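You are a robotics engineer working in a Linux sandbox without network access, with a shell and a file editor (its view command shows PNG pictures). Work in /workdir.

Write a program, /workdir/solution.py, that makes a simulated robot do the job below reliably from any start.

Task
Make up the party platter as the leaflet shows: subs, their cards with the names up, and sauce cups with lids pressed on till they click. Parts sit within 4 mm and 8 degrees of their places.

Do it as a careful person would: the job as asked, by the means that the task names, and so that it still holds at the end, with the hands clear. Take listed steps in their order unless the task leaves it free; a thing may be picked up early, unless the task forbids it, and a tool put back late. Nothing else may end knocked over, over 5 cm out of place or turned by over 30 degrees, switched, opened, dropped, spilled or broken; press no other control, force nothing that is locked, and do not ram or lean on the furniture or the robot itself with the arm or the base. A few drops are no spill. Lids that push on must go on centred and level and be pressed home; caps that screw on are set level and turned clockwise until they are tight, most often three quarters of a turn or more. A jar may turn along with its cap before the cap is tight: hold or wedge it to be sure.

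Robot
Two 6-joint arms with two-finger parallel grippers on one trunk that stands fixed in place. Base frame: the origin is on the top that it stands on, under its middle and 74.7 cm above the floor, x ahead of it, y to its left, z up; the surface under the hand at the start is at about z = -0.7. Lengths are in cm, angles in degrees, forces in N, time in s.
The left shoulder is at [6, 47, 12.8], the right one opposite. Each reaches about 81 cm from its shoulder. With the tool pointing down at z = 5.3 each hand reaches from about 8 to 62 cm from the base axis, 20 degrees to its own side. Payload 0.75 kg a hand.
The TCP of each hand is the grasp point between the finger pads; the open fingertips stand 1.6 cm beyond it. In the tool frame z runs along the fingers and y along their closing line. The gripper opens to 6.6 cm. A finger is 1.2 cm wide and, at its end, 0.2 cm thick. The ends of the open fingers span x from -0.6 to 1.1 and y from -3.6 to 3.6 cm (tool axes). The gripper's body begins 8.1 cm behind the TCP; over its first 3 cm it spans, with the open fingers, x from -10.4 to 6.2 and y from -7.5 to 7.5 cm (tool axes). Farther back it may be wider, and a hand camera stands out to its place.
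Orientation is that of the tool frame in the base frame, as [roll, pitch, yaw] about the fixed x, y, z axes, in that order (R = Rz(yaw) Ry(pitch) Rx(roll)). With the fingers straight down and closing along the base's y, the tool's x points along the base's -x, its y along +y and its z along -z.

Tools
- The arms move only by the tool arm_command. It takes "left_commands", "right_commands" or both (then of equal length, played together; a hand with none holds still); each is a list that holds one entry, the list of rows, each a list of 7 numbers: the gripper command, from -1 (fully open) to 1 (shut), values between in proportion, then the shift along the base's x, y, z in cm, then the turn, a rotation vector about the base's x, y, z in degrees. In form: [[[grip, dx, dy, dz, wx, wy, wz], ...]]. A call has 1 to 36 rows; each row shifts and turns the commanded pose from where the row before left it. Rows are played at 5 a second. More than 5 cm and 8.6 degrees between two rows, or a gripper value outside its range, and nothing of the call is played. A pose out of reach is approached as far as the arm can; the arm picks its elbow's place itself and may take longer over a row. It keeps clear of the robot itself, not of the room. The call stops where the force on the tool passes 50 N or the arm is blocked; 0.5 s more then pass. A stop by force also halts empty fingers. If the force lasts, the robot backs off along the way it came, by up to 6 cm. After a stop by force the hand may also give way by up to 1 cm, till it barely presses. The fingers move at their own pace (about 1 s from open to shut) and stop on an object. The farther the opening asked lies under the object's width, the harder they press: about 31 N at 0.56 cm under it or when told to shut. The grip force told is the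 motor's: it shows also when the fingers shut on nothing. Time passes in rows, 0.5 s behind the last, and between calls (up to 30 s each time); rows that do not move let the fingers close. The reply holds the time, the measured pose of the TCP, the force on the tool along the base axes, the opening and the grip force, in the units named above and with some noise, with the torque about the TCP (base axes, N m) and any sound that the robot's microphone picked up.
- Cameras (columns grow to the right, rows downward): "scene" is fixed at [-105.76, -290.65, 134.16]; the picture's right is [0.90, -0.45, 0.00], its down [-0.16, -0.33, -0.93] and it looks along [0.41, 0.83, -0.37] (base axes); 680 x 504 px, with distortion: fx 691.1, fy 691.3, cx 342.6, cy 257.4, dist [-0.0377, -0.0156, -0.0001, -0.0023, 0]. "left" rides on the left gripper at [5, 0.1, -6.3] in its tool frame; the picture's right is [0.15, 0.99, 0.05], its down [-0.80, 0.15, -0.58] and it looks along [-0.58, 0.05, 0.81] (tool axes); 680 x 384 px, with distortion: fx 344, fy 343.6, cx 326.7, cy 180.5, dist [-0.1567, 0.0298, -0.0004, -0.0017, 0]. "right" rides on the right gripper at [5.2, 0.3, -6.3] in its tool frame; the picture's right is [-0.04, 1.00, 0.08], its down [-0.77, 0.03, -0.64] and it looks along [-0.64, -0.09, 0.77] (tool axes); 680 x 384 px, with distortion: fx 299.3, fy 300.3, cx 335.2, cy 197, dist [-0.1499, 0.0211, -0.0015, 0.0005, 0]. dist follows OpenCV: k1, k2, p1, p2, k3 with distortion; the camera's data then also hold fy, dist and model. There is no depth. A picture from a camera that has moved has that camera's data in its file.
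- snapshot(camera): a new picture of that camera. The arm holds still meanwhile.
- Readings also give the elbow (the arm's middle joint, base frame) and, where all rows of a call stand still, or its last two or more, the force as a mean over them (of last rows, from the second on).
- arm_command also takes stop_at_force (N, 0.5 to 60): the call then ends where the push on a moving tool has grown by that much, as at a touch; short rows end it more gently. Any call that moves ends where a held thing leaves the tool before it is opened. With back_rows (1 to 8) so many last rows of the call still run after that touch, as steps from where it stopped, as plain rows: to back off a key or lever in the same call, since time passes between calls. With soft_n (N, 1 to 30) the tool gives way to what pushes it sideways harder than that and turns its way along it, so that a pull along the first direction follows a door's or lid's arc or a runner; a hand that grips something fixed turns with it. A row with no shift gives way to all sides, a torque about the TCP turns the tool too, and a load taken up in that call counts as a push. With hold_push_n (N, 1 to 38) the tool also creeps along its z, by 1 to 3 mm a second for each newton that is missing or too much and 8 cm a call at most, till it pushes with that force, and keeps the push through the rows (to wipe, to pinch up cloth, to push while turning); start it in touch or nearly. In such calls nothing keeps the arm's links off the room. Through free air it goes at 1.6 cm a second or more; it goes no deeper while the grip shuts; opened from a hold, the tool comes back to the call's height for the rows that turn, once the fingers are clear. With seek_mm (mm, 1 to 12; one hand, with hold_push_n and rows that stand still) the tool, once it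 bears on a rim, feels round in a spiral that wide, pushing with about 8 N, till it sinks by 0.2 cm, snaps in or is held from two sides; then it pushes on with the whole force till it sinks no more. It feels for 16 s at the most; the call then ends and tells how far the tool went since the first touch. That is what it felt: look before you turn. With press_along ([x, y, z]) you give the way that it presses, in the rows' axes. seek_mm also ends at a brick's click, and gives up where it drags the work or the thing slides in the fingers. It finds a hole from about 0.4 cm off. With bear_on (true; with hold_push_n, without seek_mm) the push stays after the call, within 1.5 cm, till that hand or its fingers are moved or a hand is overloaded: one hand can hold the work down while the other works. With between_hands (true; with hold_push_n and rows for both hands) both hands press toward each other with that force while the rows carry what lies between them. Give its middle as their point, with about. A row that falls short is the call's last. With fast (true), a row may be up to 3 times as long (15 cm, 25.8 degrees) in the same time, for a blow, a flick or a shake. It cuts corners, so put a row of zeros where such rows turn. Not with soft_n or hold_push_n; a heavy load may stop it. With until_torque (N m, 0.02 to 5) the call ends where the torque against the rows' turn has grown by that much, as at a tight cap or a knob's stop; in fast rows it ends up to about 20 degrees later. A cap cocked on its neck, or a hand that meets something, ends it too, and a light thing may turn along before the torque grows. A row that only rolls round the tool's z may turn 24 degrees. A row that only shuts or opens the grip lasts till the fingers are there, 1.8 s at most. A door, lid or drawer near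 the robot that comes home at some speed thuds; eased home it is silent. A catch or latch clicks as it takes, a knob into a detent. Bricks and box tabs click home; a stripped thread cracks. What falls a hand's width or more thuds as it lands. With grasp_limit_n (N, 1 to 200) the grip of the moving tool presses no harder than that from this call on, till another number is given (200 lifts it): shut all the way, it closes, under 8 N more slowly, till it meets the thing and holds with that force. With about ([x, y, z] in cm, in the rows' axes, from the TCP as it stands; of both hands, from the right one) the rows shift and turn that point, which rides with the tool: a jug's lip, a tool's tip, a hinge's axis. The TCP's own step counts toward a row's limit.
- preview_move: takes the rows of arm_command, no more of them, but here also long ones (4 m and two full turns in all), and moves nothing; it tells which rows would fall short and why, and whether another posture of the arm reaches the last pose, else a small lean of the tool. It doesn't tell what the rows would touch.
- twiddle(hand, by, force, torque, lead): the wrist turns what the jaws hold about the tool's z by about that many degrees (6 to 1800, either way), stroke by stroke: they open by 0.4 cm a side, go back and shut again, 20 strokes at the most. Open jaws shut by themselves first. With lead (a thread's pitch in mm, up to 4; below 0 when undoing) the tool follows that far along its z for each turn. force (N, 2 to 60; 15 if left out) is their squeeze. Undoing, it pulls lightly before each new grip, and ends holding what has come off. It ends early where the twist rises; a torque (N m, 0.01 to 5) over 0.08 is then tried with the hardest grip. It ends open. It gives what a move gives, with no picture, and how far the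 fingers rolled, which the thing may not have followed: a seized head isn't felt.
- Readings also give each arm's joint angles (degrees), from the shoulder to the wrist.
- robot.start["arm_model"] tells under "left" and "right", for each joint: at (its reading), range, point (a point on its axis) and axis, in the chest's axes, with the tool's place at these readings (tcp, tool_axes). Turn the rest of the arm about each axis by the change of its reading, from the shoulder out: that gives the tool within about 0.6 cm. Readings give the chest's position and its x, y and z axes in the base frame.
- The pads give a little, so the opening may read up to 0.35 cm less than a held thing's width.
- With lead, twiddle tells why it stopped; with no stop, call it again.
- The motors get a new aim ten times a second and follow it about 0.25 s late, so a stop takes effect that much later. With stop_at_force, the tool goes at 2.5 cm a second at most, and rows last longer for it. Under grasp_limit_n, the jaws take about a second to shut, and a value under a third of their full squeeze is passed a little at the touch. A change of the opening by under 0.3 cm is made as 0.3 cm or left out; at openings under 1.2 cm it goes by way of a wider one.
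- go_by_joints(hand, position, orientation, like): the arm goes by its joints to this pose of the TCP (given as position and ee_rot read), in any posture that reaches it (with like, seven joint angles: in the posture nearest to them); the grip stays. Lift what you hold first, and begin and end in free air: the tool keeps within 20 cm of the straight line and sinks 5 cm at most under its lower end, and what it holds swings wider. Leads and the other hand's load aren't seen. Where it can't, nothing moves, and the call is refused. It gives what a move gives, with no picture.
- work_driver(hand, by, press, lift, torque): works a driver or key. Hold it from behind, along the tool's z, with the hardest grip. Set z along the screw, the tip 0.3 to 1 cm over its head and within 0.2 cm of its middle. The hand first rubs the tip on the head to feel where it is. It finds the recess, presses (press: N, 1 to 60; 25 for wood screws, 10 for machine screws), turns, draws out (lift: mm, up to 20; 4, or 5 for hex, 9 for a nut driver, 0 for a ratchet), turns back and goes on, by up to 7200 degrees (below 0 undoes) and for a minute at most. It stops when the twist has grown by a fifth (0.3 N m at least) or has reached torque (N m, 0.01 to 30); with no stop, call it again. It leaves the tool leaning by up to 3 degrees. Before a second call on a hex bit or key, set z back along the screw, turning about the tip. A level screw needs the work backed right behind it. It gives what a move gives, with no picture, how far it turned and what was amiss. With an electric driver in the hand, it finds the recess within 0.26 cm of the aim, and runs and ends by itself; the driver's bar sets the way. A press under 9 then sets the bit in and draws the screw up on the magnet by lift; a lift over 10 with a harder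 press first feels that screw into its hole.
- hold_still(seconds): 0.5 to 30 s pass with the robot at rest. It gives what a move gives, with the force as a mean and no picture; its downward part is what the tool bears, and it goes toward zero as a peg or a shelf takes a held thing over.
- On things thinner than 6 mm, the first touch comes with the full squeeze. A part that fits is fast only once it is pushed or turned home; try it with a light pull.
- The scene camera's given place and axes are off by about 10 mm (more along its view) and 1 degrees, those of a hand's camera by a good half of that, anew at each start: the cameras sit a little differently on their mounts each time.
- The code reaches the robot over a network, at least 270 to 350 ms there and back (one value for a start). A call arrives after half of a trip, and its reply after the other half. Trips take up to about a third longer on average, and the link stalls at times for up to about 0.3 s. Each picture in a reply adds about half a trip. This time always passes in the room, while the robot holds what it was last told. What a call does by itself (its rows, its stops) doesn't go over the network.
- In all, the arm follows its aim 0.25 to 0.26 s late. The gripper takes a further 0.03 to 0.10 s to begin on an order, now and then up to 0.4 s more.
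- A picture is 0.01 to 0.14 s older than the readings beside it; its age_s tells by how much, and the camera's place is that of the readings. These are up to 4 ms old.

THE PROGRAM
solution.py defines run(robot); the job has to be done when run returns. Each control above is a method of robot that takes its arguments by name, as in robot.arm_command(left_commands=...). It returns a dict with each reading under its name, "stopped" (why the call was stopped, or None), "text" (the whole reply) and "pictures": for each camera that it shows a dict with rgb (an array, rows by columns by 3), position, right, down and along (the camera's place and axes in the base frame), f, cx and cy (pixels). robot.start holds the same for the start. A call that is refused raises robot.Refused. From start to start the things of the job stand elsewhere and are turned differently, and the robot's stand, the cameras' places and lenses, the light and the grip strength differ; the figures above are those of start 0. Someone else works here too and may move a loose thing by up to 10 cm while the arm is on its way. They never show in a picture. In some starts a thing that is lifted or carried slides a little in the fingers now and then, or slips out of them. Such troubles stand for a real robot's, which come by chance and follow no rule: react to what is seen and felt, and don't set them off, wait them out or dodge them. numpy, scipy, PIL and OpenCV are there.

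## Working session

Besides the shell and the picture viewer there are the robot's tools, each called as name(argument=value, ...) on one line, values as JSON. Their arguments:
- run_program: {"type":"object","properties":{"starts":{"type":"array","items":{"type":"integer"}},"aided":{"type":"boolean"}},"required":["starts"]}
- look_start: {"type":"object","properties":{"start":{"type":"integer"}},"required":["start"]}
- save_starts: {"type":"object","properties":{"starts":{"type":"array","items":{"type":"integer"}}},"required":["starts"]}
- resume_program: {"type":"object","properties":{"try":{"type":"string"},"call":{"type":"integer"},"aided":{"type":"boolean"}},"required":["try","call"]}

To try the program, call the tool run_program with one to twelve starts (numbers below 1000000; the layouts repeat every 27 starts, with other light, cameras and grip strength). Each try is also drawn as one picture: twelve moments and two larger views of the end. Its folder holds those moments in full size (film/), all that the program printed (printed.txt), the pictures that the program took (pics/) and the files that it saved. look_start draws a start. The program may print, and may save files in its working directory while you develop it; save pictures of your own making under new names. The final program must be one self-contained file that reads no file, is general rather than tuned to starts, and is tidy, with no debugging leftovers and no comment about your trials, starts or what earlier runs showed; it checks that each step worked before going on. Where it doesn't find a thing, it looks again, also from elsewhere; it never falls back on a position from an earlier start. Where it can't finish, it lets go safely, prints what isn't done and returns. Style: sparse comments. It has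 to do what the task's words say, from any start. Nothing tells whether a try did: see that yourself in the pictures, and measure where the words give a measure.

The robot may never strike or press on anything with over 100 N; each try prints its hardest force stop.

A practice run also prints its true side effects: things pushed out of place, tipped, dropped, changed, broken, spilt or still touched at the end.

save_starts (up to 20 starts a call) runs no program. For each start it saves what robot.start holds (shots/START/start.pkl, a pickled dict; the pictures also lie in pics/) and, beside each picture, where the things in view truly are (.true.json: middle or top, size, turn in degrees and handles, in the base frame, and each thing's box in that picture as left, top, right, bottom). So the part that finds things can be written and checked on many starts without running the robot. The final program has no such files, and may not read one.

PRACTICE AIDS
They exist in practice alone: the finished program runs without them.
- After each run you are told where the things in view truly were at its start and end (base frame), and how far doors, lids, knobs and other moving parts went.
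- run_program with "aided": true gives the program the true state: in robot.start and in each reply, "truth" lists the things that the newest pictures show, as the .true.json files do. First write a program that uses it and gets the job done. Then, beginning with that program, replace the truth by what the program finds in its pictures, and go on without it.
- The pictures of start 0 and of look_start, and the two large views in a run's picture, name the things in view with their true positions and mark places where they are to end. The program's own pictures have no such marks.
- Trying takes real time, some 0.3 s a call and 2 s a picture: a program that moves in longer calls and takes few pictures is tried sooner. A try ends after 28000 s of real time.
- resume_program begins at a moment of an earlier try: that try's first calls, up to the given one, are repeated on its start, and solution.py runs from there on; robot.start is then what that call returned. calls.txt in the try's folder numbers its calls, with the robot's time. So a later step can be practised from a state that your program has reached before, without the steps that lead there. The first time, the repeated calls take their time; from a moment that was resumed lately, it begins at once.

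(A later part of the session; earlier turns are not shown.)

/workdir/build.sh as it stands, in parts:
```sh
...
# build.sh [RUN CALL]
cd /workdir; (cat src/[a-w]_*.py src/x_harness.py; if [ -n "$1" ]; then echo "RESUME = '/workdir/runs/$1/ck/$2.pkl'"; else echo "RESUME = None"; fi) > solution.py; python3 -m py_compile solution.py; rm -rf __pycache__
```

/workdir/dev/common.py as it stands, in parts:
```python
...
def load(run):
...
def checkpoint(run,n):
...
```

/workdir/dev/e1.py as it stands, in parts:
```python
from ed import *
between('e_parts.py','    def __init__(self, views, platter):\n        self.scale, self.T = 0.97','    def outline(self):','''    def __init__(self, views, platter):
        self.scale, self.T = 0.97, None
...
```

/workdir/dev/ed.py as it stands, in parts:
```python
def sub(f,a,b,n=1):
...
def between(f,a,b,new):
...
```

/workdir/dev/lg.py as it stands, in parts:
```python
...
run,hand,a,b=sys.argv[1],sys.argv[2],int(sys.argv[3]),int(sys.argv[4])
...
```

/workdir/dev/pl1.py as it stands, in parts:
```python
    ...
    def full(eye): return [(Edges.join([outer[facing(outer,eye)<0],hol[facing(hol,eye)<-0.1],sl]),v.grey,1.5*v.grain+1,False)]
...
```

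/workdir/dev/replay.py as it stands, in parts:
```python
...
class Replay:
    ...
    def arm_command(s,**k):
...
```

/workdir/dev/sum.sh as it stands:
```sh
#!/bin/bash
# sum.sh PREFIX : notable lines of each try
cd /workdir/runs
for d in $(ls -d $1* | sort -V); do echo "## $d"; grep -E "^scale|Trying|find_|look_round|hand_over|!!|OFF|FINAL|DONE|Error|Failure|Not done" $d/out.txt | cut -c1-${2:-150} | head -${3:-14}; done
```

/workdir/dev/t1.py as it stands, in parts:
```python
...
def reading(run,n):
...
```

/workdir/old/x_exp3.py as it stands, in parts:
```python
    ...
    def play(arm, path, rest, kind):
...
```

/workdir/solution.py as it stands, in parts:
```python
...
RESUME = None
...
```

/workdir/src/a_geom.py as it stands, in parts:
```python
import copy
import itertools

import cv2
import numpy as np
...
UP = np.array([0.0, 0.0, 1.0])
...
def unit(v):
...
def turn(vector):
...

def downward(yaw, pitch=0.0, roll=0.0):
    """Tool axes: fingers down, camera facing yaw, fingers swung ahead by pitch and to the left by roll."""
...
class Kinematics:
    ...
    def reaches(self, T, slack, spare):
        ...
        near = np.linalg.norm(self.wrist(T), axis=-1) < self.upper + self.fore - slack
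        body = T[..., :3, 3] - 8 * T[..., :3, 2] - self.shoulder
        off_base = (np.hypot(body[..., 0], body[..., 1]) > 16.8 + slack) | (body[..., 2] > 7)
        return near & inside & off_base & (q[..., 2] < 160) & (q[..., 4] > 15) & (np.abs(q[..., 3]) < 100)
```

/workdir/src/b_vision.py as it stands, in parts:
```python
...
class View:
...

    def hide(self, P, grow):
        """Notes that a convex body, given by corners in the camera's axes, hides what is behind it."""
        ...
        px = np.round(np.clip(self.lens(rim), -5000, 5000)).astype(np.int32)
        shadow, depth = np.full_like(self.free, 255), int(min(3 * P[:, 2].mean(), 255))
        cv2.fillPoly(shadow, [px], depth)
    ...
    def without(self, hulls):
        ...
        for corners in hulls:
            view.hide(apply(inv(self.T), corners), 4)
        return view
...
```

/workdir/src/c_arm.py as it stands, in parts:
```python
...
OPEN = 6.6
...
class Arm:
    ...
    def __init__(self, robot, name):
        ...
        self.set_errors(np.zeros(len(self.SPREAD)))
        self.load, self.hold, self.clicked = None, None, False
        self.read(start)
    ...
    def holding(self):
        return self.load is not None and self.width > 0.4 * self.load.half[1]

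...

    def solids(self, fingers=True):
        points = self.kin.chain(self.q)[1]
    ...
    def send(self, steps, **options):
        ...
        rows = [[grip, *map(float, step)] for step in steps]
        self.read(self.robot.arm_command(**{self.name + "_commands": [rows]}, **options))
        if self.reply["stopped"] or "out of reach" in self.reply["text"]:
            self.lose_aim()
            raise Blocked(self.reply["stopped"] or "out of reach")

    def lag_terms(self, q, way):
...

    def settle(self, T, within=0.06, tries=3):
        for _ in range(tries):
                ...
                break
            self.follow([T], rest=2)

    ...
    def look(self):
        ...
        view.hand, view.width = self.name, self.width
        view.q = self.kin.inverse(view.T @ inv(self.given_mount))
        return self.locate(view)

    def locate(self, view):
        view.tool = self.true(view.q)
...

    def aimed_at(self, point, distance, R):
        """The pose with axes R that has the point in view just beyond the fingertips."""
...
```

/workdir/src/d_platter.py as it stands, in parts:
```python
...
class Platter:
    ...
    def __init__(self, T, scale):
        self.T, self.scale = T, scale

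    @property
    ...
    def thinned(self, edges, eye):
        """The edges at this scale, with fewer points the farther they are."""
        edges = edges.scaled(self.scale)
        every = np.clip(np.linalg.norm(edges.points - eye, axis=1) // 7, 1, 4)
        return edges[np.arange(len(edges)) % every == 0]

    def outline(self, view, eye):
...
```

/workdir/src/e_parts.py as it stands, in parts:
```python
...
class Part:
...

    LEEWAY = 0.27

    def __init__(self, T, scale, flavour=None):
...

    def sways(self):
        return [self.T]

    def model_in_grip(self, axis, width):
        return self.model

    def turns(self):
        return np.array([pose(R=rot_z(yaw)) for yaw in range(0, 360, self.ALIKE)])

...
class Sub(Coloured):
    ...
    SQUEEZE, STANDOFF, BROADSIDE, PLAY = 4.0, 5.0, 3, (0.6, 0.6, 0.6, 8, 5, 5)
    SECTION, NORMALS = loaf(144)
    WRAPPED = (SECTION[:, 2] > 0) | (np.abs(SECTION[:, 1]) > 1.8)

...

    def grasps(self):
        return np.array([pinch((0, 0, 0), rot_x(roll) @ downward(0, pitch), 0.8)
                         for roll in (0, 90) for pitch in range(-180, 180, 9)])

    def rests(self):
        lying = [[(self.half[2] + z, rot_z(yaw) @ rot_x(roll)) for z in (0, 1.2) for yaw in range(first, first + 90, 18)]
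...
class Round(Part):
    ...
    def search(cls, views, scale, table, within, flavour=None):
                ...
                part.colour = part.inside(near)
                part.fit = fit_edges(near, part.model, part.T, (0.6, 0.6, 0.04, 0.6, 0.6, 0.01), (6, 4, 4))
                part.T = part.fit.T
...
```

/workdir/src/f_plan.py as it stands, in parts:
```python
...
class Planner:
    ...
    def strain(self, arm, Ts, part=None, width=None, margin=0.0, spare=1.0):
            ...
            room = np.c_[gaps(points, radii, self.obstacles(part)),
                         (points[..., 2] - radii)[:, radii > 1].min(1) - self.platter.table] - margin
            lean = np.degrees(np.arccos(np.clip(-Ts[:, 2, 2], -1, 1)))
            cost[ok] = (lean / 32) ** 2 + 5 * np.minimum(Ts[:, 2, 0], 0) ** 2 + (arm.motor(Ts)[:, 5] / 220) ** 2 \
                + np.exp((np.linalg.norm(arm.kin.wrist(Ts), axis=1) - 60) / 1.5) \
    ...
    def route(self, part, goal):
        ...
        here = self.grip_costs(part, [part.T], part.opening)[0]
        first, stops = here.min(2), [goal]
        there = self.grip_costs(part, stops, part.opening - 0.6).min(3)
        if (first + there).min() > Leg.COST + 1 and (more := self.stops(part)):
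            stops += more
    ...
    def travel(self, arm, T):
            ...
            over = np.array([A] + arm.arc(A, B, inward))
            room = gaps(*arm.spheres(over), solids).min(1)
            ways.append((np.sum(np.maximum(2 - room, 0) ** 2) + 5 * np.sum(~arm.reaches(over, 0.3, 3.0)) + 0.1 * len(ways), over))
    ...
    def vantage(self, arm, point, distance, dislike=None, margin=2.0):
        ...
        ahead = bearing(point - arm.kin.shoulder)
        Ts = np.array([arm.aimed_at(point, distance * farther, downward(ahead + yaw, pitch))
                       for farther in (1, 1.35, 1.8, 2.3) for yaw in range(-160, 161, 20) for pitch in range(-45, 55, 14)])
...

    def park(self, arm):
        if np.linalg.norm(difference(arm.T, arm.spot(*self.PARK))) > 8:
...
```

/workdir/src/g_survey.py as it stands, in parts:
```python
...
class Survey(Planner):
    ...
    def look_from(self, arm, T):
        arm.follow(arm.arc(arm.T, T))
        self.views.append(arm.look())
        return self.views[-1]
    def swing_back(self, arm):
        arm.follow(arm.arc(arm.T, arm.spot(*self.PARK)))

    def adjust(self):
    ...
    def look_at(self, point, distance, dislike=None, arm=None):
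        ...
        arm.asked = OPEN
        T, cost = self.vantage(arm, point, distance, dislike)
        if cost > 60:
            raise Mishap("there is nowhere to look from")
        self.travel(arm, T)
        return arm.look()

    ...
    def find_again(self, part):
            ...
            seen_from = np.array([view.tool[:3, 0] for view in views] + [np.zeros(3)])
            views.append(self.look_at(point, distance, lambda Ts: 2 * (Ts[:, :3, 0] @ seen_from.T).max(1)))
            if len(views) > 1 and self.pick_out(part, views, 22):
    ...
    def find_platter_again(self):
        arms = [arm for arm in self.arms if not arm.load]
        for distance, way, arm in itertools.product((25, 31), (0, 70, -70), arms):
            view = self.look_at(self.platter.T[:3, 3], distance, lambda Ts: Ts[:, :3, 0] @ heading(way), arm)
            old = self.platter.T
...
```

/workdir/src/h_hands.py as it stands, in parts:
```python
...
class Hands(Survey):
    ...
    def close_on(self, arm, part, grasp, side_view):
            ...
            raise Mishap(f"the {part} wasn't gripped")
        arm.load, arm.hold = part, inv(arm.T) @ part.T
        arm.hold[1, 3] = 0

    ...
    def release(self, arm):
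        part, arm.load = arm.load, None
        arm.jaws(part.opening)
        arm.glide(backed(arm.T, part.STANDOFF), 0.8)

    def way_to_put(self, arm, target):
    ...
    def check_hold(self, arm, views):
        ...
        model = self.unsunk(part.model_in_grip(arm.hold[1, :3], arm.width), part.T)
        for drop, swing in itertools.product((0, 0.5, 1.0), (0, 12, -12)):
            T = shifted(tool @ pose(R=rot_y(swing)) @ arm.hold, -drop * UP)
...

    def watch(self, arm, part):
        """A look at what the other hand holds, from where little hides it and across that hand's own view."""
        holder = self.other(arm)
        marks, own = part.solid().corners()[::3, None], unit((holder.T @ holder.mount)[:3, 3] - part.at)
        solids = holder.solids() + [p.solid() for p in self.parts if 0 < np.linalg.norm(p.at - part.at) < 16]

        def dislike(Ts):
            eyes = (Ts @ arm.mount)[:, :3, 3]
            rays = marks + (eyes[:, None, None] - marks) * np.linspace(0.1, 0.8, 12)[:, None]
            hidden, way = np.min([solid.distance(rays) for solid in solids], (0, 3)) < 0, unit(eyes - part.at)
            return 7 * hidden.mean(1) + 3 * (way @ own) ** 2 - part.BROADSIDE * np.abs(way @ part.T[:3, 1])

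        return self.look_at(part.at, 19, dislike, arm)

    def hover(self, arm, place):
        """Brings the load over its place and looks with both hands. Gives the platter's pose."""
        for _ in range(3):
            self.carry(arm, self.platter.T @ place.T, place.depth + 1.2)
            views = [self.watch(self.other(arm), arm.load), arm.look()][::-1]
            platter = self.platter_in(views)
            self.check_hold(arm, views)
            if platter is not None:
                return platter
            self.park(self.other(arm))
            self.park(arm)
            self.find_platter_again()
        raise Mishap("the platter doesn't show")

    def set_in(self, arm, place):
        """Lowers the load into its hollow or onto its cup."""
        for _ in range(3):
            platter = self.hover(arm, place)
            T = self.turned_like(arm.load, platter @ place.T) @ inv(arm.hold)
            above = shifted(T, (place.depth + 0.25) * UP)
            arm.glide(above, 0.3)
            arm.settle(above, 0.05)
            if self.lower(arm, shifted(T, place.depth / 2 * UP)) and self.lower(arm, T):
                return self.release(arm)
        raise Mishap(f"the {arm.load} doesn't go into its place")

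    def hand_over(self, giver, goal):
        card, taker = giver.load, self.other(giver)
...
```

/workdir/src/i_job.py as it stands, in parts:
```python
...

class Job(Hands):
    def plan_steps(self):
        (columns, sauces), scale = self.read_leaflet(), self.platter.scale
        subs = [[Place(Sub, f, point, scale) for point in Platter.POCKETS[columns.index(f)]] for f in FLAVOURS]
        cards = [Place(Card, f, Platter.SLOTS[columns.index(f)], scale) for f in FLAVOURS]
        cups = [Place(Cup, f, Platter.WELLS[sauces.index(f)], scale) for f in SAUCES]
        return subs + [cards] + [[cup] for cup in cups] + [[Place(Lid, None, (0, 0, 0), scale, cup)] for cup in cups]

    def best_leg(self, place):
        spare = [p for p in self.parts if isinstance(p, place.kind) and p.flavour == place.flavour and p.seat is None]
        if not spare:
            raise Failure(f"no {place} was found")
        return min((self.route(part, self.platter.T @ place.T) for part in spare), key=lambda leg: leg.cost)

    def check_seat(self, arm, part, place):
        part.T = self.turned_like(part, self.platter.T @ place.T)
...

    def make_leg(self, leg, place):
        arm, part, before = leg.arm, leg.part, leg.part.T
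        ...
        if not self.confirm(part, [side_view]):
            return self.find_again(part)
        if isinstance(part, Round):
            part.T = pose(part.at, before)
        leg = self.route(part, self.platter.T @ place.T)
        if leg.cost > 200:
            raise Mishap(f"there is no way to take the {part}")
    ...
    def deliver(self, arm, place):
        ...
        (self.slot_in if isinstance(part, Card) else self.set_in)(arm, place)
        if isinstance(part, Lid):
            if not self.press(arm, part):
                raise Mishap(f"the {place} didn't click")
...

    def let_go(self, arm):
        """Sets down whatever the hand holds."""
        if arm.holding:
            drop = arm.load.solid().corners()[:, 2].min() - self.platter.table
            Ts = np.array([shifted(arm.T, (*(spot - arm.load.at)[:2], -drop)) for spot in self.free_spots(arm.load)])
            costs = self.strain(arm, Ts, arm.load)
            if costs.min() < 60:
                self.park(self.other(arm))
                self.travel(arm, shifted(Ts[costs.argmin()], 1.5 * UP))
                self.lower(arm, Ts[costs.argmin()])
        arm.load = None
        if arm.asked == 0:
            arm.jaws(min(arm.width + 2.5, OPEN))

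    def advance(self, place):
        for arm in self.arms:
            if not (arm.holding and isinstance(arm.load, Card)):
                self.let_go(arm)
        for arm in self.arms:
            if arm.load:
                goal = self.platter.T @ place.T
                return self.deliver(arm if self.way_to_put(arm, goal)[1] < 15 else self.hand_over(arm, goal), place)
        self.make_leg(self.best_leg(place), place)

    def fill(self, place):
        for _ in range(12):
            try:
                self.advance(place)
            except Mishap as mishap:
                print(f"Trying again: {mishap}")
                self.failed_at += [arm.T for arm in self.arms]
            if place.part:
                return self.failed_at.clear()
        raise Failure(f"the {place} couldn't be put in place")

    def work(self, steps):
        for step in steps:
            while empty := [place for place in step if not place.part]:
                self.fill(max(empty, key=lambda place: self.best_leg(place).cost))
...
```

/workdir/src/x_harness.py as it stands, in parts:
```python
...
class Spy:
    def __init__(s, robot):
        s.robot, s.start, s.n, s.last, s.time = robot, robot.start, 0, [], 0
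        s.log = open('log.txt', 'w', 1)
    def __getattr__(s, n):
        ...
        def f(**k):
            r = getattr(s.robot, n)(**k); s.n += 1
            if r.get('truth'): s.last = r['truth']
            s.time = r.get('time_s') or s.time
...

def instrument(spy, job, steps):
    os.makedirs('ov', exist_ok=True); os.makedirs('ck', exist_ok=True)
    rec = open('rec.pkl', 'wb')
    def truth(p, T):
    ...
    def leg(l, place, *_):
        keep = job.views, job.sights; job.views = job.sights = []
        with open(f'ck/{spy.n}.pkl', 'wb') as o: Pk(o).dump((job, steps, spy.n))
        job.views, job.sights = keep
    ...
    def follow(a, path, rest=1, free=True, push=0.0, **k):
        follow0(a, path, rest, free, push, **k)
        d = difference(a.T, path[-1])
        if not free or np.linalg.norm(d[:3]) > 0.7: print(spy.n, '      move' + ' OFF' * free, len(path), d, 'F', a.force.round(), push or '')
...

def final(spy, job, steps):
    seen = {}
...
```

View /tmp/m.png

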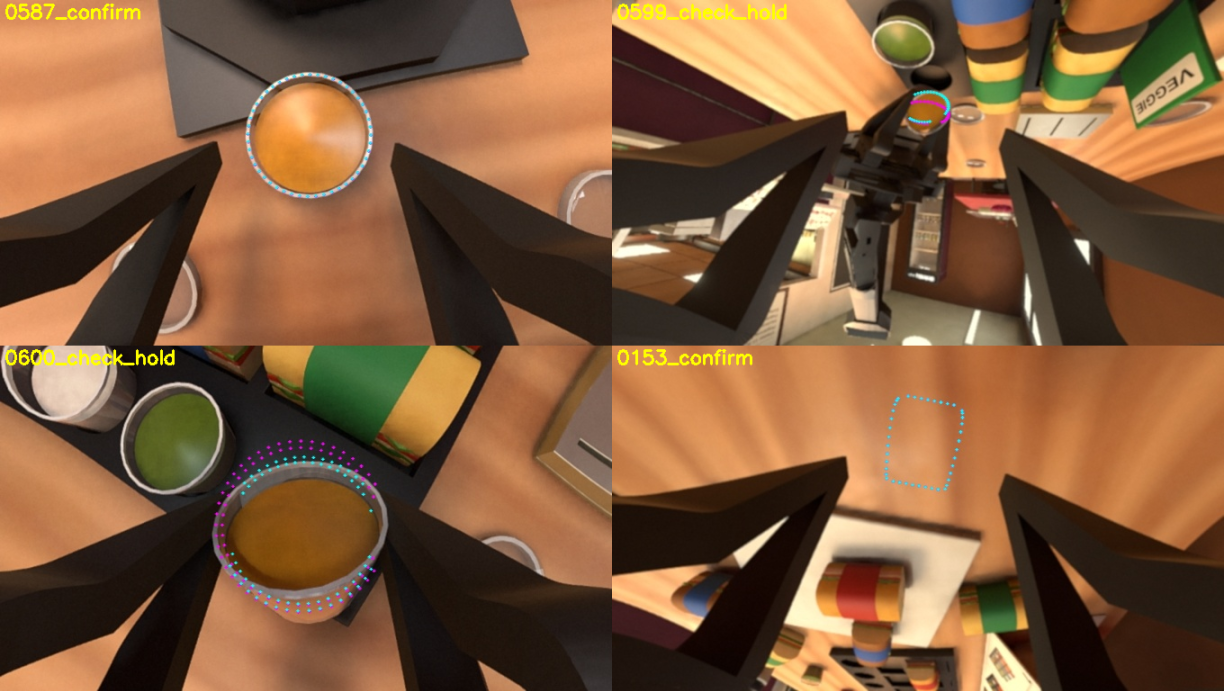

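```bash
cd /workdir && python3 dev/lg.py 028_start2 left 118 124 | sed 's/head pan, tilt: [^]]*]//' | cut -c1-200; grep -h "left the tool" runs/*/log.txt | cut -c1-60; cd dev; cat > t6.py <<'E'
from t1 import *
job,steps,n=checkpoint('028_start2',581); a=job.arms[1]
p=[p for p in job.parts if p.flavour=='honey mustard'][0]
a.read(reading('028_start2',593)); a.load=p; a.hold=inv(a.T)@p.T; a.asked=0
a.read(reading('028_start2',597)); T=a.T
a.read(reading('028_start2',594)); job.arms[0].read(reading('028_start2',594))
def follow(path,**k):
    path=np.array(path); P,R=a.spheres(path); S=job.obstacles(); g=gaps(P[:,R==0],R[R==0],S)
    for T,x in zip(path,g): print((T@a.hold)[:3,3],angle_between((T@a.hold)[:3,2],UP).round(),x.min().round(1),S[x.argmin()].T[:3,3],a.motor(T).round())
a.follow=follow; job.travel(a,T)
E
python3 t6.py | awk 'NR%2'
```

```text
118 {'left': (11, -1.0)} None [41.3 27.05 3.98] [0.0 0.0 2.0] 6.58 0.0 
119 {'left': (4, 1.0), 'grasp_limit_n': 4.0} None [41.28 27.15 3.89] [0.1 -0.1 2.3] 4.86 2.8 
120 {'left': (5, 1.0)} None [41.02 27.24 6.2] [0.5 -0.5 -4.5] 4.58 7.5 
121 {'left': (23, 1.0)} stopped in row 6 (left hand): the held thing left the tool; the commanded pose is now  [41.91 24.02 11.51] [1.8 -1.8 0.0] 1.58 0.0  stopped in row 6 (left hand): the held thing
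122 {'left': (16, 1.0)} None [49.93 42.17 4.29] [1.6 -0.5 2.7] 0.0 15.1 
123 {'left': (9, 1.0)} None [49.96 41.72 2.74] [0.0 0.0 1.8] 0.0 15.0 
124 {'left': (1, 0.24)} None [49.93 41.68 2.72] [1.8 -0.8 2.0] 2.5 0.0 
122 arm_command {'left_commands': (4, 1.0), 'grasp_limit_n':
130 arm_command {'left_commands': (7, 1.0)} stopped in row 1
121 arm_command {'left_commands': (23, 1.0)} stopped in row 
[ 18.41 -50.51   5.3 ] 1.0 2.2 [  5.99 -47.     0.  ] [-14.  -6. 139.  -2.  80.  -6.]
[ 18.41 -50.51   9.02] 1.0 2.2 [  5.99 -47.     0.  ] [-14. -12. 136.  -2.  89.  -6.]
[ 18.25 -50.87   9.02] 1.0 2.3 [  5.99 -47.     0.  ] [-11. -12. 136.  -5.  89. -10.]
[ 18.4  -51.63   9.02] 0.0 2.6 [  5.99 -47.     0.  ] [ -6. -12. 137. -11.  88. -18.]
[ 19.15 -52.31   9.02] 0.0 3.5 [  5.99 -47.     0.  ] [  0. -13. 137. -16.  87. -25.]
[ 20.46 -52.7    9.02] 0.0 5.0 [  5.99 -47.     0.  ] [  6. -13. 138. -22.  84. -33.]
[ 22.22 -52.63   9.02] 0.0 6.0 [41.26 -1.28  2.16] [ 12. -14. 138. -27.  82. -40.]
[ 24.27 -51.96   9.02] 0.0 6.0 [41.26 -1.28  2.16] [ 17. -14. 139. -31.  78. -47.]
[ 26.43 -50.59   9.02] 0.0 6.0 [41.26 -1.28  2.16] [ 23. -15. 139. -36.  74. -54.]
[ 28.47 -48.49   9.01] 0.0 6.0 [41.26 -1.28  2.16] [ 29. -15. 140. -39.  70. -61.]
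[ 30.19 -45.69   9.01] 0.0 6.0 [41.26 -1.28  2.16] [ 35. -15. 140. -42.  65. -68.]
[ 31.38 -42.28   9.01] 0.0 6.0 [41.26 -1.28  2.16] [ 40. -16. 140. -45.  60. -74.]
[ 31.87 -38.39   9.01] 0.0 6.0 [41.26 -1.28  2.16] [ 46. -16. 141. -47.  54. -81.]
[ 31.53 -34.2    9.01] 0.0 6.0 [41.26 -1.28  2.16] [ 52. -17. 141. -49.  49. -88.]
[ 30.27 -29.93   9.01] 0.0 3.4 [ 32.94 -21.18   2.18] [ 57. -17. 142. -49.  43. -95.]
[ 28.06 -25.83   9.01] 0.0 2.7 [ 32.94 -21.18   2.18] [  63.  -18.  142.  -49.   37. -103.]
[ 24.96 -22.11   9.01] 0.0 4.3 [ 32.94 -21.18   2.18] [  69.  -18.  143.  -46.   32. -113.]
[ 24.96 -22.11   7.33] 0.0 3.1 [ 25.58 -14.65   1.53] [  69.  -16.  145.  -51.   29. -107.]
[ 24.96 -22.11   4.82] 0.0 2.1 [ 34.61 -11.17   0.1 ] [ 68. -11. 147. -61.  25. -97.]
[ 24.96 -22.11   4.08] 0.0 1.3 [ 34.61 -11.17   0.1 ] [ 68. -10. 147. -64.  24. -93.]
```

```bash
cd /workdir/dev && cat > e2.py <<'E'
from ed import *
# --- arm
sub('a_geom.py','''        body = T[..., :3, 3] - 8 * T[..., :3, 2] - self.shoulder
        off_base = (np.hypot(body[..., 0], body[..., 1]) > 16.8 + slack) | (body[..., 2] > 7)
        return near & inside & off_base & (q''','''        return near & inside & (q''')
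sub('c_arm.py','self.width > 0.4 * self.load.half[1]','self.width > 1.4 * self.load.half[1] - 0.12')
sub('c_arm.py','''    def solids(self, fingers=True):''','''    def off_base(self, Ts, width=None):
        """For each pose, the room between the hand and the zone that the robot keeps free round the shoulder."""
        room, spheres = np.full(len(Ts), 6.0), hand_spheres(width or max(self.width, self.asked))
        near = np.linalg.norm((Ts[:, :3, 3] - self.kin.shoulder)[:, :2], axis=1) < 28
        if near.any():
            as_read = np.array([self.kin.forward(q) for q in self.motor(Ts[near])])
            zone = Solid(pose(self.kin.shoulder * [1, 1, 0]), (11.6, 11.6, 16.2), 11.6)
            room[near] = gaps(placed(as_read, spheres[:, :3]), spheres[:, 3], [zone])[:, 0]
        return room

    def solids(self, fingers=True):''')
sub('c_arm.py','''        view.q = self.kin.inverse(view.T @ inv(self.given_mount))
''','''        view.q = self.kin.inverse(view.T @ inv(self.given_mount))
        if self.asked == OPEN:
            self.open_view = view
''')
sub('c_arm.py','self.load, self.hold, self.clicked = None, None, False','self.load, self.hold, self.open_view, self.clicked = None, None, None, False')
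between('c_arm.py','    def aimed_at(',None,'''    def aimed_at(self, point, distance, R, ahead=1.6):
        """The pose with axes R that has the point in view beyond the fingertips, or between them."""
        eye = self.mount[:3, 3]
        return pose(point - R @ (eye + distance * unit(np.array([ahead, 0, 1.6]) - eye)), R)
''')
# --- vision
sub('b_vision.py','''    def hide(self, P, grow):''','''    def hide(self, P, grow, depth=np.mean):''')
sub('b_vision.py','int(min(3 * P[:, 2].mean(), 255))','int(min(3 * depth(P[:, 2]), 255))')
sub('b_vision.py','view.hide(apply(inv(self.T), corners), 4)','view.hide(apply(inv(self.T), corners), 4, np.min)')
sub('d_platter.py','self.T, self.scale = T, scale\n','self.T, self.scale, self.loads = T, scale, []\n')
sub('d_platter.py','''with fewer points the farther they are."""''','''with fewer points the farther they are and none behind what it bears."""''')
sub('d_platter.py','''        return edges[np.arange(len(edges)) % every == 0]
''','''        edges = edges[np.arange(len(edges)) % every == 0]
        rays = edges.points + (eye - edges.points) * np.array([0.1, 1.2, 2.4, 3.4, 5, 6.4])[:, None, None] / max(eye[2], 7)
        return edges[np.all([load.distance(rays).min(0) > 0.2 for load in self.loads], 0)] if self.loads else edges
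''')
# --- parts
sub('e_parts.py','''    LEEWAY = 0.27
''','''    LEEWAY = 0.3
    # Extra cost of each grasp for taking the part, and for seating it.
    LIFTING = SEATING = 0.0
''')
between('e_parts.py','''    def grasps(self):
        return np.array([pinch((0, 0, 0), rot_x(roll)''','    def rests(self):','''    def grasps(self):
        return np.array([pinch((0, 0, 0), rot_x(roll) @ downward(0, pitch), 0.6 if roll % 90 else 1.1)
                         for roll in (0, 90, 22, -22) for pitch in range(-180, 180, 9)])

''')
sub('e_parts.py','''    SECTION, NORMALS = loaf(144)
''','''    LIFTING, SEATING = np.repeat([0, 1.5], 80), np.repeat([0, np.inf], 80)
    SECTION, NORMALS = loaf(144)
''')
sub('e_parts.py','''    def sways(self):
        return [self.T]
''','''    def sways(self):
        return [self.T]

    def turn_onto(self, direction):
        """The least turn that lays one of the part's axes along the direction."""
        axes = np.r_[self.T[:3, :3].T, -self.T[:3, :3].T]
        return turn_between(axes[(axes @ direction).argmax()], direction)
''')
sub('a_geom.py','''def downward(''','''def turn_between(a, b):
    return unit(np.cross(a, b)) * angle_between(a, b)


def downward(''')
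# --- planning
sub('f_plan.py','''                         (points[..., 2] - radii)[:, radii > 1].min(1) - self.platter.table] - margin
''','''                         (points[..., 2] - radii)[:, radii > 1].min(1) - self.platter.table] - margin
            room = np.c_[room, arm.off_base(Ts, width) - margin / 2]
''')
sub('f_plan.py','''        first, stops = here.min(2), [goal]
        there = self.grip_costs(part, stops, part.opening - 0.6).min(3)
''','''        first, stops = here.min(2) + part.LIFTING, [goal]
        there = self.grip_costs(part, stops, part.opening - 0.6).min(3) + part.SEATING
''')
sub('f_plan.py','room = gaps(*arm.spheres(over), solids).min(1)','room = np.minimum(gaps(*arm.spheres(over), solids).min(1), arm.off_base(over) + 1)')
between('f_plan.py','        Ts = np.array([arm.aimed_at(','    def park(','''        options = np.array(list(itertools.product((1, 1.35, 1.8, 2.3), (1.6, -0.6), range(-160, 161, 20), range(-45, 55, 14))))
        Ts = np.array([arm.aimed_at(point, distance * farther, downward(ahead + yaw, pitch), x) for farther, x, yaw, pitch in options])
        cost = self.strain(arm, Ts, margin=margin) / 3 + 3 * options[:, 0] + 0.8 * (options[:, 1] < 0)
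        cost += np.exp(5 - 1.3 * gaps(*arm.spheres(Ts), self.other(arm).solids()).min(1))
        Ts, cost = Ts[cost < 40], cost[cost < 40]
        if not len(Ts):
            return arm.spot(*self.PARK)
        return Ts[np.argmin(cost + np.abs(arm.motor(Ts) - arm.q).max(1) / 300 + (dislike(Ts) if dislike else 0))]

''')
sub('g_survey.py','''        T, cost = self.vantage(arm, point, distance, dislike)
        if cost > 60:
            raise Mishap("there is nowhere to look from")
        self.travel(arm, T)
''','''        self.travel(arm, self.vantage(arm, point, distance, dislike))
''')
sub('g_survey.py','lambda Ts: 2 * (Ts[:, :3, 0] @ seen_from.T).max(1)))','lambda Ts: 2 * (Ts[:, :3, 0] @ seen_from.T).max(1) + 9 * (Ts[:, 2, 3] < 12)))')
sub('g_survey.py','''        arms = [arm for arm in self.arms if not arm.load]
''','''        arms = [arm for arm in self.arms if not arm.load]
        self.platter.loads = [type(part)(part.seat, part.scale).solid() for part in self.parts if part.seat is not None]
''')
# --- hands
sub('h_hands.py','''        arm.load, arm.hold = part, inv(arm.T) @ part.T
''','''        part.T = moved(part.T, np.r_[0, 0, 0, part.turn_onto(arm.T[:3, 1]) / 2])
        arm.load, arm.hold = part, inv(arm.T) @ part.T
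''')
sub('h_hands.py','''        arm.jaws(part.opening)
        arm.glide(backed(arm.T, part.STANDOFF), 0.8)
''','''        arm.jaws(min(2 * part.half[1] + 1.1, OPEN))
        if arm.width < arm.asked - 0.3:
            # Fingers that press outwards would take along what stops them.
            arm.jaws(arm.width - 0.3)
        arm.glide(backed(arm.T, part.STANDOFF), 0.8)
        arm.jaws(part.opening)
''')
between('h_hands.py','        for drop, swing in itertools.product(','            fit = fit_edges','''        pads = pose(TIP * [1, 1, 0] + np.clip(arm.hold[2, 3] - part.half[2] / 2, 0, 1.4) * UP)
        for swing, drop in itertools.product((0, 12, -12, 24, -24, 36, -36, 50, -50), (0, 0.5, 1.0, -0.5)):
            T = shifted(tool @ pads @ pose(R=rot_y(swing)) @ inv(pads) @ arm.hold, -drop * UP)
''')
between('h_hands.py','    def watch(','    def hand_over(','''    def watch(self, arm, part):
        """A look at what the other hand holds and at the platter, across that hand's own view."""
        holder, platter = self.other(arm), self.platter
        own = unit((holder.T @ holder.mount)[:3, 3] - part.at)
        solids = holder.solids() + [p.solid() for p in self.parts if 0 < np.linalg.norm(p.at - part.at) < 22]
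        landmarks = apply(platter.T, np.r_[Platter.RIM.points[::40], Platter.WELLS * 2] * platter.scale)

        def in_sight(cameras, marks):
            back = cameras[:, None, :3, 3] - marks
            rays = marks + back * np.linspace(0.08, 0.8, 12)[:, None, None, None]
            free = np.min([solid.distance(rays).min(0) for solid in solids], 0) > 0
            return np.mean(free & arm.open_view.clear(-back @ cameras[:, :3, :3]), 1)

        def dislike(Ts):
            cameras = Ts @ arm.mount
            way = unit(cameras[:, :3, 3] - part.at)
            return 3 * (way @ own) ** 2 - part.BROADSIDE * np.abs(way @ part.T[:3, 1]) \\
                - 7 * in_sight(cameras, part.solid().corners()[::3]) + 6 * np.exp(-5 * in_sight(cameras, landmarks))

        return self.look_at(part.at, 19, dislike, arm)

    def hover(self, arm, place):
        """Brings the load over its place and looks with both hands. Gives the platter's pose."""
        for _ in range(4):
            self.carry(arm, self.platter.T @ place.T, place.depth + 1.2)
            views, hold = [self.watch(self.other(arm), arm.load), arm.look()][::-1], arm.hold
            self.check_hold(arm, views)
            platter = self.platter_in(views)
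            if platter is None:
                self.park(self.other(arm))
                self.park(arm)
                self.find_platter_again()
            elif np.linalg.norm(difference(arm.hold, hold)[3:]) < 9:
                return platter
        raise Mishap(f"the {arm.load} can't be lined up with its place")

    def set_in(self, arm, place):
        """Lowers the load into its hollow or onto its cup, with the fingertips staying above the platter."""
        for _ in range(3):
            platter = self.hover(arm, place)
            T = self.turned_like(arm.load, platter @ place.T) @ inv(arm.hold)
            above, half_way = (shifted(T, z * UP) for z in (place.depth + 0.25, 0.45 * place.depth))
            tips = apply(T, np.vstack(list(finger_bodies(arm.width))))[:, 2].min()
            arm.glide(above, 0.3)
            arm.settle(above, 0.05, 5)
            if self.lower(arm, half_way):
                if not place.under:
                    arm.settle(half_way, 0.12, 2, free=False)
                if self.lower(arm, shifted(T, max(platter[2, 3] + 0.3 - tips, 0) * UP)):
                    return self.release(arm)
        raise Mishap(f"the {arm.load} doesn't go into its place")

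''')
sub('c_arm.py','def settle(self, T, within=0.06, tries=3):','def settle(self, T, within=0.06, tries=3, free=True):')
sub('c_arm.py','self.follow([T], rest=2)','self.follow([T], rest=2, free=free)')
# --- job
between('i_job.py','    def let_go(','    def fill(','''    def let_go(self, arm):
        """Sets down whatever the hand holds, as nearly upright as it can."""
        if arm.holding:
            part, options = arm.load, []
            righting = turn_between(part.T[:3, 2], UP) if isinstance(part, Round) else part.turn_onto(UP)
            spots = np.array([pose(spot) for spot in self.free_spots(part)])
            for share, yaw in itertools.product((1, 0.8, 0.6, 0.4, 0.2, 0), range(0, 360, 30)):
                R = rot_z(yaw) @ turn(share * righting)
                height = -((part.solid().corners() - part.at) @ R[2]).min()
                Ts = spots @ pose(height * UP, R @ part.T[:3, :3]) @ inv(arm.hold)
                options += zip(self.strain(arm, Ts, part) + (1 - share) * np.linalg.norm(righting) / 3, Ts)
            cost, T = min(options, key=lambda option: option[0])
            if cost < 60:
                self.park(self.other(arm))
                self.travel(arm, shifted(T, 1.5 * UP))
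                self.lower(arm, T)
        if arm.load:
            self.release(arm)
        elif arm.asked == 0:
            arm.jaws(min(arm.width + 2.5, OPEN))

    def advance(self, place):
        for arm in self.arms:
            if part := arm.load:
                arm.jaws(0, part.SQUEEZE)
            if part and not arm.holding:
                arm.load, part.SQUEEZE = None, max(part.SQUEEZE, 5.2)
                if not self.other(arm).load:
                    self.find_again(part)
            elif not isinstance(part, Card):
                self.let_go(arm)
        for arm in self.arms:
            if arm.load:
                goal = self.platter.T @ place.T
                return self.deliver(arm if self.way_to_put(arm, goal)[1] < 15 else self.hand_over(arm, goal), place)
        self.make_leg(self.best_leg(place), place)

''')
sub('x_harness.py','''        follow0(a, path, rest, free, push, **k)
''','''        q0, aim0, spy.rows = a.q, a.aim, []
        try: follow0(a, path, rest, free, push, **k)
        finally: pickle.dump(dict(n=spy.n, hand=a.name, q0=q0, aim0=aim0, want=a.motor(np.array(path)), q=a.q, aim=a.aim, rows=spy.rows, free=free, push=push, play=a.play.copy(), force=a.force, stopped=a.reply['stopped'] or 'out of reach' in a.reply['text'], load=a.load and type(a.load).__name__), moves); moves.flush()
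''')
sub('x_harness.py',"    rec = open('rec.pkl', 'wb')","    rec, moves = open('rec.pkl', 'wb'), open('moves.pkl', 'wb')")
sub('x_harness.py',"            if r.get('truth')","            s.rows += sum((b[0] for a, b in k.items() if 'commands' in a), [])\n            if r.get('truth')")
sub('x_harness.py',"s.log = open('log.txt', 'w', 1)","s.log, s.rows = open('log.txt', 'w', 1), []")
E
python3 e2.py && time python3 plan1.py 0 2 3 4 18 19 26 91 11 | cut -c1-250
```

```text
0 1s Su0:L0 Su1:L24 Su2:L-18 Su1:L9 Su4:L-1R0 Su4:L-27 Ca3:R-36 Ca1:R-9 Ca0:R1 Cu1:R9 Cu1:R0 Cu0:R0 Cu0:R0 Li1:R9 Li1:R0 Li1:R0 Li1:R0
2 1s Su1:L8 Su1:L-2 Su4:L-1R0 Su2:L-7 Su1:R2 Su5:L-4R0 Ca1:R-18 Ca0:R0 Ca0:R-2 Cu0:R0 Cu1:R0 Cu1:R-1 Cu6:R-45 Li1:R0 Li1:R0 Li1:R0 Li1:R-1
3 1s Su0:L-2 Su5:L-27 Su0:L0 Su1:L-1 Su0:L1 Su1:L1 Ca7:R-45H Ca7:R-45H Ca9:R-45H Cu0:R1 Cu0:R0 Cu1:R9 Cu1:R9 Li1:R1 Li1:R1 Li1:R0 Li2:R-18
4 1s Su2:L-26 Su5:L2R0 Su1:L-1 Su8:L23R9 Su0:L0 Su1:L0 Ca1:R-18 Ca0:R-1 Ca0:R0 Cu1:R0 Cu2:R-18 Cu4:R-27 Cu5:R-8L0 Li1:R0 Li2:R-18 Li3:R-27 Li7:R-18L9
18 1s Su0:L-1 Su1:L-7 Su0:L2 Su1:L-11 Su1:L-17 Su8:L-30L0 Ca8:R-45H Ca8:R-45H Ca5:L-45 Cu4:R0L0 Cu0:L1 Cu1:L9 Cu1:R0 Li1:L0 Li4:R-36 Li2:R-18 Li3:R-27
19 1s Su0:L1 Su2:L1 Su1:L-8 Su11:L-34L0 Su3:L-27 Su3:L9 Ca8:R-45H Ca5:R-46 Ca1:R-18 Cu3:L-27 Cu2:R-18 Cu2:R-9 Cu1:R0 Li0:L0 Li2:R-18 Li1:R9 Li2:R-18
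26 1s Su2:L-16 Su2:L8 Su0:R2 Su5:L0R0 Su3:R-28 Su5:L-10R0 Ca1:R-9 Ca0:R0 Ca0:R1 Cu3:R-36 Cu1:R-1 Cu0:R0 Cu0:R0 Li1:R0 Li1:R0 Li1:R-1 Li1:R0
91 4s Su0:L0 Su1:L3 Su1:L-10 Su19:L-46R-54 Su5:L1R0 Su8:L-18R0 Ca8:R-45H Ca3:R-36 Ca1:R-19 Cu2:R-18 Cu1:L1 Cu1:R0 Cu1:R0 Li2:R-17 Li1:R0 Li1:R0 Li1:R0
11 3s Su1:L4 Su2:L-1 Su4:L-1R0 Su21:L-45R-54 Su2:R-30 Su6:L0R0 Ca2:R-27 Ca1:R8 Ca0:R2 Cu1:R0 Cu1:R1 Cu1:R0 Cu1:R0 Li0:R-1 Li0:R-1 Li0:R-1 Li0:R0
real	0m8.402s
user	0m14.984s
sys	0m0.889s
```

```bash
cd /workdir/dev && cat > e3.py <<'E'
from ed import *
sub('a_geom.py','import copy\nimport itertools\n','import copy\nimport itertools\nfrom contextlib import suppress\n')
sub('g_survey.py','''        arm.follow(arm.arc(arm.T, T))
        self.views.append''','''        with suppress(Blocked):
            arm.follow(arm.arc(arm.T, T))
        self.views.append''')
sub('g_survey.py','''        arm.follow(arm.arc(arm.T, arm.spot(*self.PARK)))
''','''        with suppress(Blocked):
            arm.follow(arm.arc(arm.T, arm.spot(*self.PARK)))
''')
sub('g_survey.py','''                    self.travel(arm, T)
                    views.append''','''                    with suppress(Blocked):
                        self.travel(arm, T)
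                    views.append''')
sub('g_survey.py','''        self.travel(arm, self.vantage(arm, point, distance, dislike))
''','''        with suppress(Blocked):
            self.travel(arm, self.vantage(arm, point, distance, dislike))
''')
between('i_job.py','class Job(Hands):','    def best_leg(','''class Job(Hands):
    def __init__(self, robot):
        super().__init__(robot)
        self.steps = []

    def prepare(self):
        self.get_bearings()
        self.take_stock()
        (columns, sauces), scale = self.read_leaflet(), self.platter.scale
        subs = [[Place(Sub, f, point, scale) for point in Platter.POCKETS[columns.index(f)]] for f in FLAVOURS]
        cards = [Place(Card, f, Platter.SLOTS[columns.index(f)], scale) for f in FLAVOURS]
        cups = [Place(Cup, f, Platter.WELLS[sauces.index(f)], scale) for f in SAUCES]
        self.steps = subs + [cards] + [[cup] for cup in cups] + [[Place(Lid, None, (0, 0, 0), scale, cup)] for cup in cups]

''')
between('i_job.py','    def check_seat(','    def make_leg(','''    def seated(self, part, place, views):
        """Whether the views show the part in the place; if so it counts as put there."""
        platter = self.platter_in(views)
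        if platter is None or not self.confirm(part, views) or not place.holds(inv(platter) @ part.T):
            return False
        place.part, part.seat = part, inv(platter) @ part.T
        self.move_platter(platter)
        return True

''')
sub('i_job.py','''            return self.find_again(part)
        if isinstance(part, Round):
''','''            return self.find_again(part)
        if not place.under and self.platter.solid().distance(part.at) < 3 and self.seated(part, place, [side_view]):
            return
        if isinstance(part, Round):
''')
between('i_job.py','        if isinstance(part, Lid):\n            if not self.press','    def let_go(','''        if place.under:
            if not self.press(arm, part):
                raise Mishap(f"the {place} didn't click")
            place.part, part.seat = part, place.T
        else:
            part.T = self.turned_like(part, self.platter.T @ place.T)
            if not self.seated(part, place, [arm.look(), self.other(arm).look()]):
                raise Mishap(f"the {part} doesn't sit right")

''')
between('i_job.py','    def work(',None,'''    def work(self):
        for step in self.steps:
            while empty := [place for place in step if not place.part]:
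                self.fill(max(empty, key=lambda place: self.best_leg(place).cost))

    def review(self):
        """Looks the full platter over and puts right what has shifted. Gives the lids that don't show."""
        views, doubtful = [self.look_at(self.platter.T[:3, 3], 24, None, arm) for arm in self.arms], []
        for place in sum(self.steps, []):
            part = place.part
            closer = (self.look_at(part.at, distance) for distance in (15, 19))
            for view in itertools.chain(best_views(views, part.at, 2), closer):
                part.T = self.platter.T @ part.seat
                if isinstance(part, Cup) or self.seated(part, place, [view]):
                    break
            else:
                if place.under:
                    doubtful.append(place)
                else:
                    place.part = part.seat = None
                    self.fill(place)
        return doubtful

    def withdraw(self):
        for arm, step in itertools.product(self.arms * 2, (self.let_go, self.park)):
            with suppress(Mishap):
                step(arm)


def run(robot):
    job = Job(robot)
    try:
        job.prepare()
        job.work()
        for place in job.review():
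            print(f"The {place} clicked, but doesn't show in its place.")
    except (Failure, Mishap) as trouble:
        print(f"Stopping: {trouble}")
    job.withdraw()
    undone = [str(place) for place in sum(job.steps, []) if not place.part] if job.steps else ["everything"]
    print("Not done: " + ", ".join(undone) if undone else "The platter is made up.")
''')
sub('c_arm.py','''        self.read(self.robot.arm_command(**{self.name + "_commands": [rows]}, **options))
''','''        try:
            self.read(self.robot.arm_command(**{self.name + "_commands": [rows]}, **options))
        except self.robot.Refused as refusal:
            raise Blocked(str(refusal)) from refusal
''')
t=open('/workdir/src/x_harness.py').read()
t=t.replace('def instrument(spy, job, steps):','def instrument(spy, job):').replace('Pk(o).dump((job, steps, spy.n))','Pk(o).dump((job, job.steps, spy.n))')
t=t[:t.index('def final(')]+'''def final(spy, job):
    seen = {}
    for t in sum(spy.seen, []):
        seen = {k: o for k, o in seen.items() if o['name'] != t['name'] or np.linalg.norm(np.subtract(o['centre'], t['centre'])) > 3}
        seen[t['name'], tuple(t['centre'])] = t
    tp = [t for t in seen.values() if 'platter' in t['name']][0]; P = inv(pose(tp['centre'], rot_z(tp['yaw']))); out = []
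    for place in sum(job.steps, []):
        bed = (place.under or place).bed[:3, 3]; nm = place.kind.__name__.lower()
        t = min((t for t in seen.values() if t['name'].endswith(nm) and t['name'].startswith(place.flavour or '')), key=lambda t: np.linalg.norm(apply(P, t['centre']) - bed), default=None)
        out.append(t and f"{nm[:2]}{np.linalg.norm((apply(P, t['centre']) - bed)[:2]) * 10:.1f}" + (f"/t{t['tilt']}" if t['tilt'] > 3 else ''))
    print('FINAL', *out)

FITS = ('confirm', 'check_hold', 'platter_in')
run0 = run
def run(robot):
    np.set_printoptions(precision=2, suppress=True, linewidth=200)
    real = sys.stdout; sys.stdout = open('out.txt', 'w', 1); spy = Spy(robot); t0 = time.time()
    prepare0, review0 = Job.prepare, Job.review
    def prepare(job):
        if not RESUME:
            pickle.dump(robot.start, open('start.pkl', 'wb')); prepare0(job)
            print('scale', round(job.platter.scale, 3), len(job.parts), 'parts')
        instrument(spy, job)
        if 'EXP' in globals(): EXP(job, spy); raise Failure('experiment over')
    def review(job):
        print(spy.n, 'review'); spy.seen = []
        return review0(job)
    def resumed(job, robot):
        u = Unpk(open(RESUME, 'rb')); u.spy = spy; old, steps, spy.n = u.load(); job.__dict__.update(old.__dict__, steps=steps)
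    Job.prepare, Job.review = prepare, review
    if RESUME: Job.__init__ = resumed
    try:
        run0(spy)
        print('DONE', spy.n, spy.time, round(time.time() - t0), round(time.process_time()))
        print(open('out.txt').read().split('\\n')[-3], file=real)
        if spy.last: final(spy, spy.job)
    except Exception as e:
        traceback.print_exc(file=sys.stdout); print('FAILED', repr(e), file=real)
'''
t=t.replace("s.log, s.rows = open('log.txt', 'w', 1), []","s.log, s.rows, s.seen = open('log.txt', 'w', 1), [], []").replace("if r.get('truth'): s.last = r['truth']","if r.get('truth') and n == 'snapshot': s.last = r['truth']; s.seen = s.seen[-30:] + [s.last]")
t=t.replace("    os.makedirs('ov'","    spy.job = job; os.makedirs('ov'")
open('/workdir/src/x_harness.py','w').write(t)
E
python3 e3.py && cd .. && sed -i 's/Not done"/Not done|Stopping|clicked, but"/' dev/sum.sh && ./build.sh && rm -rf runs/02[0-6]_*/{pics,ov,film} && du -sh runs
```

```text
3.3G	runs
```

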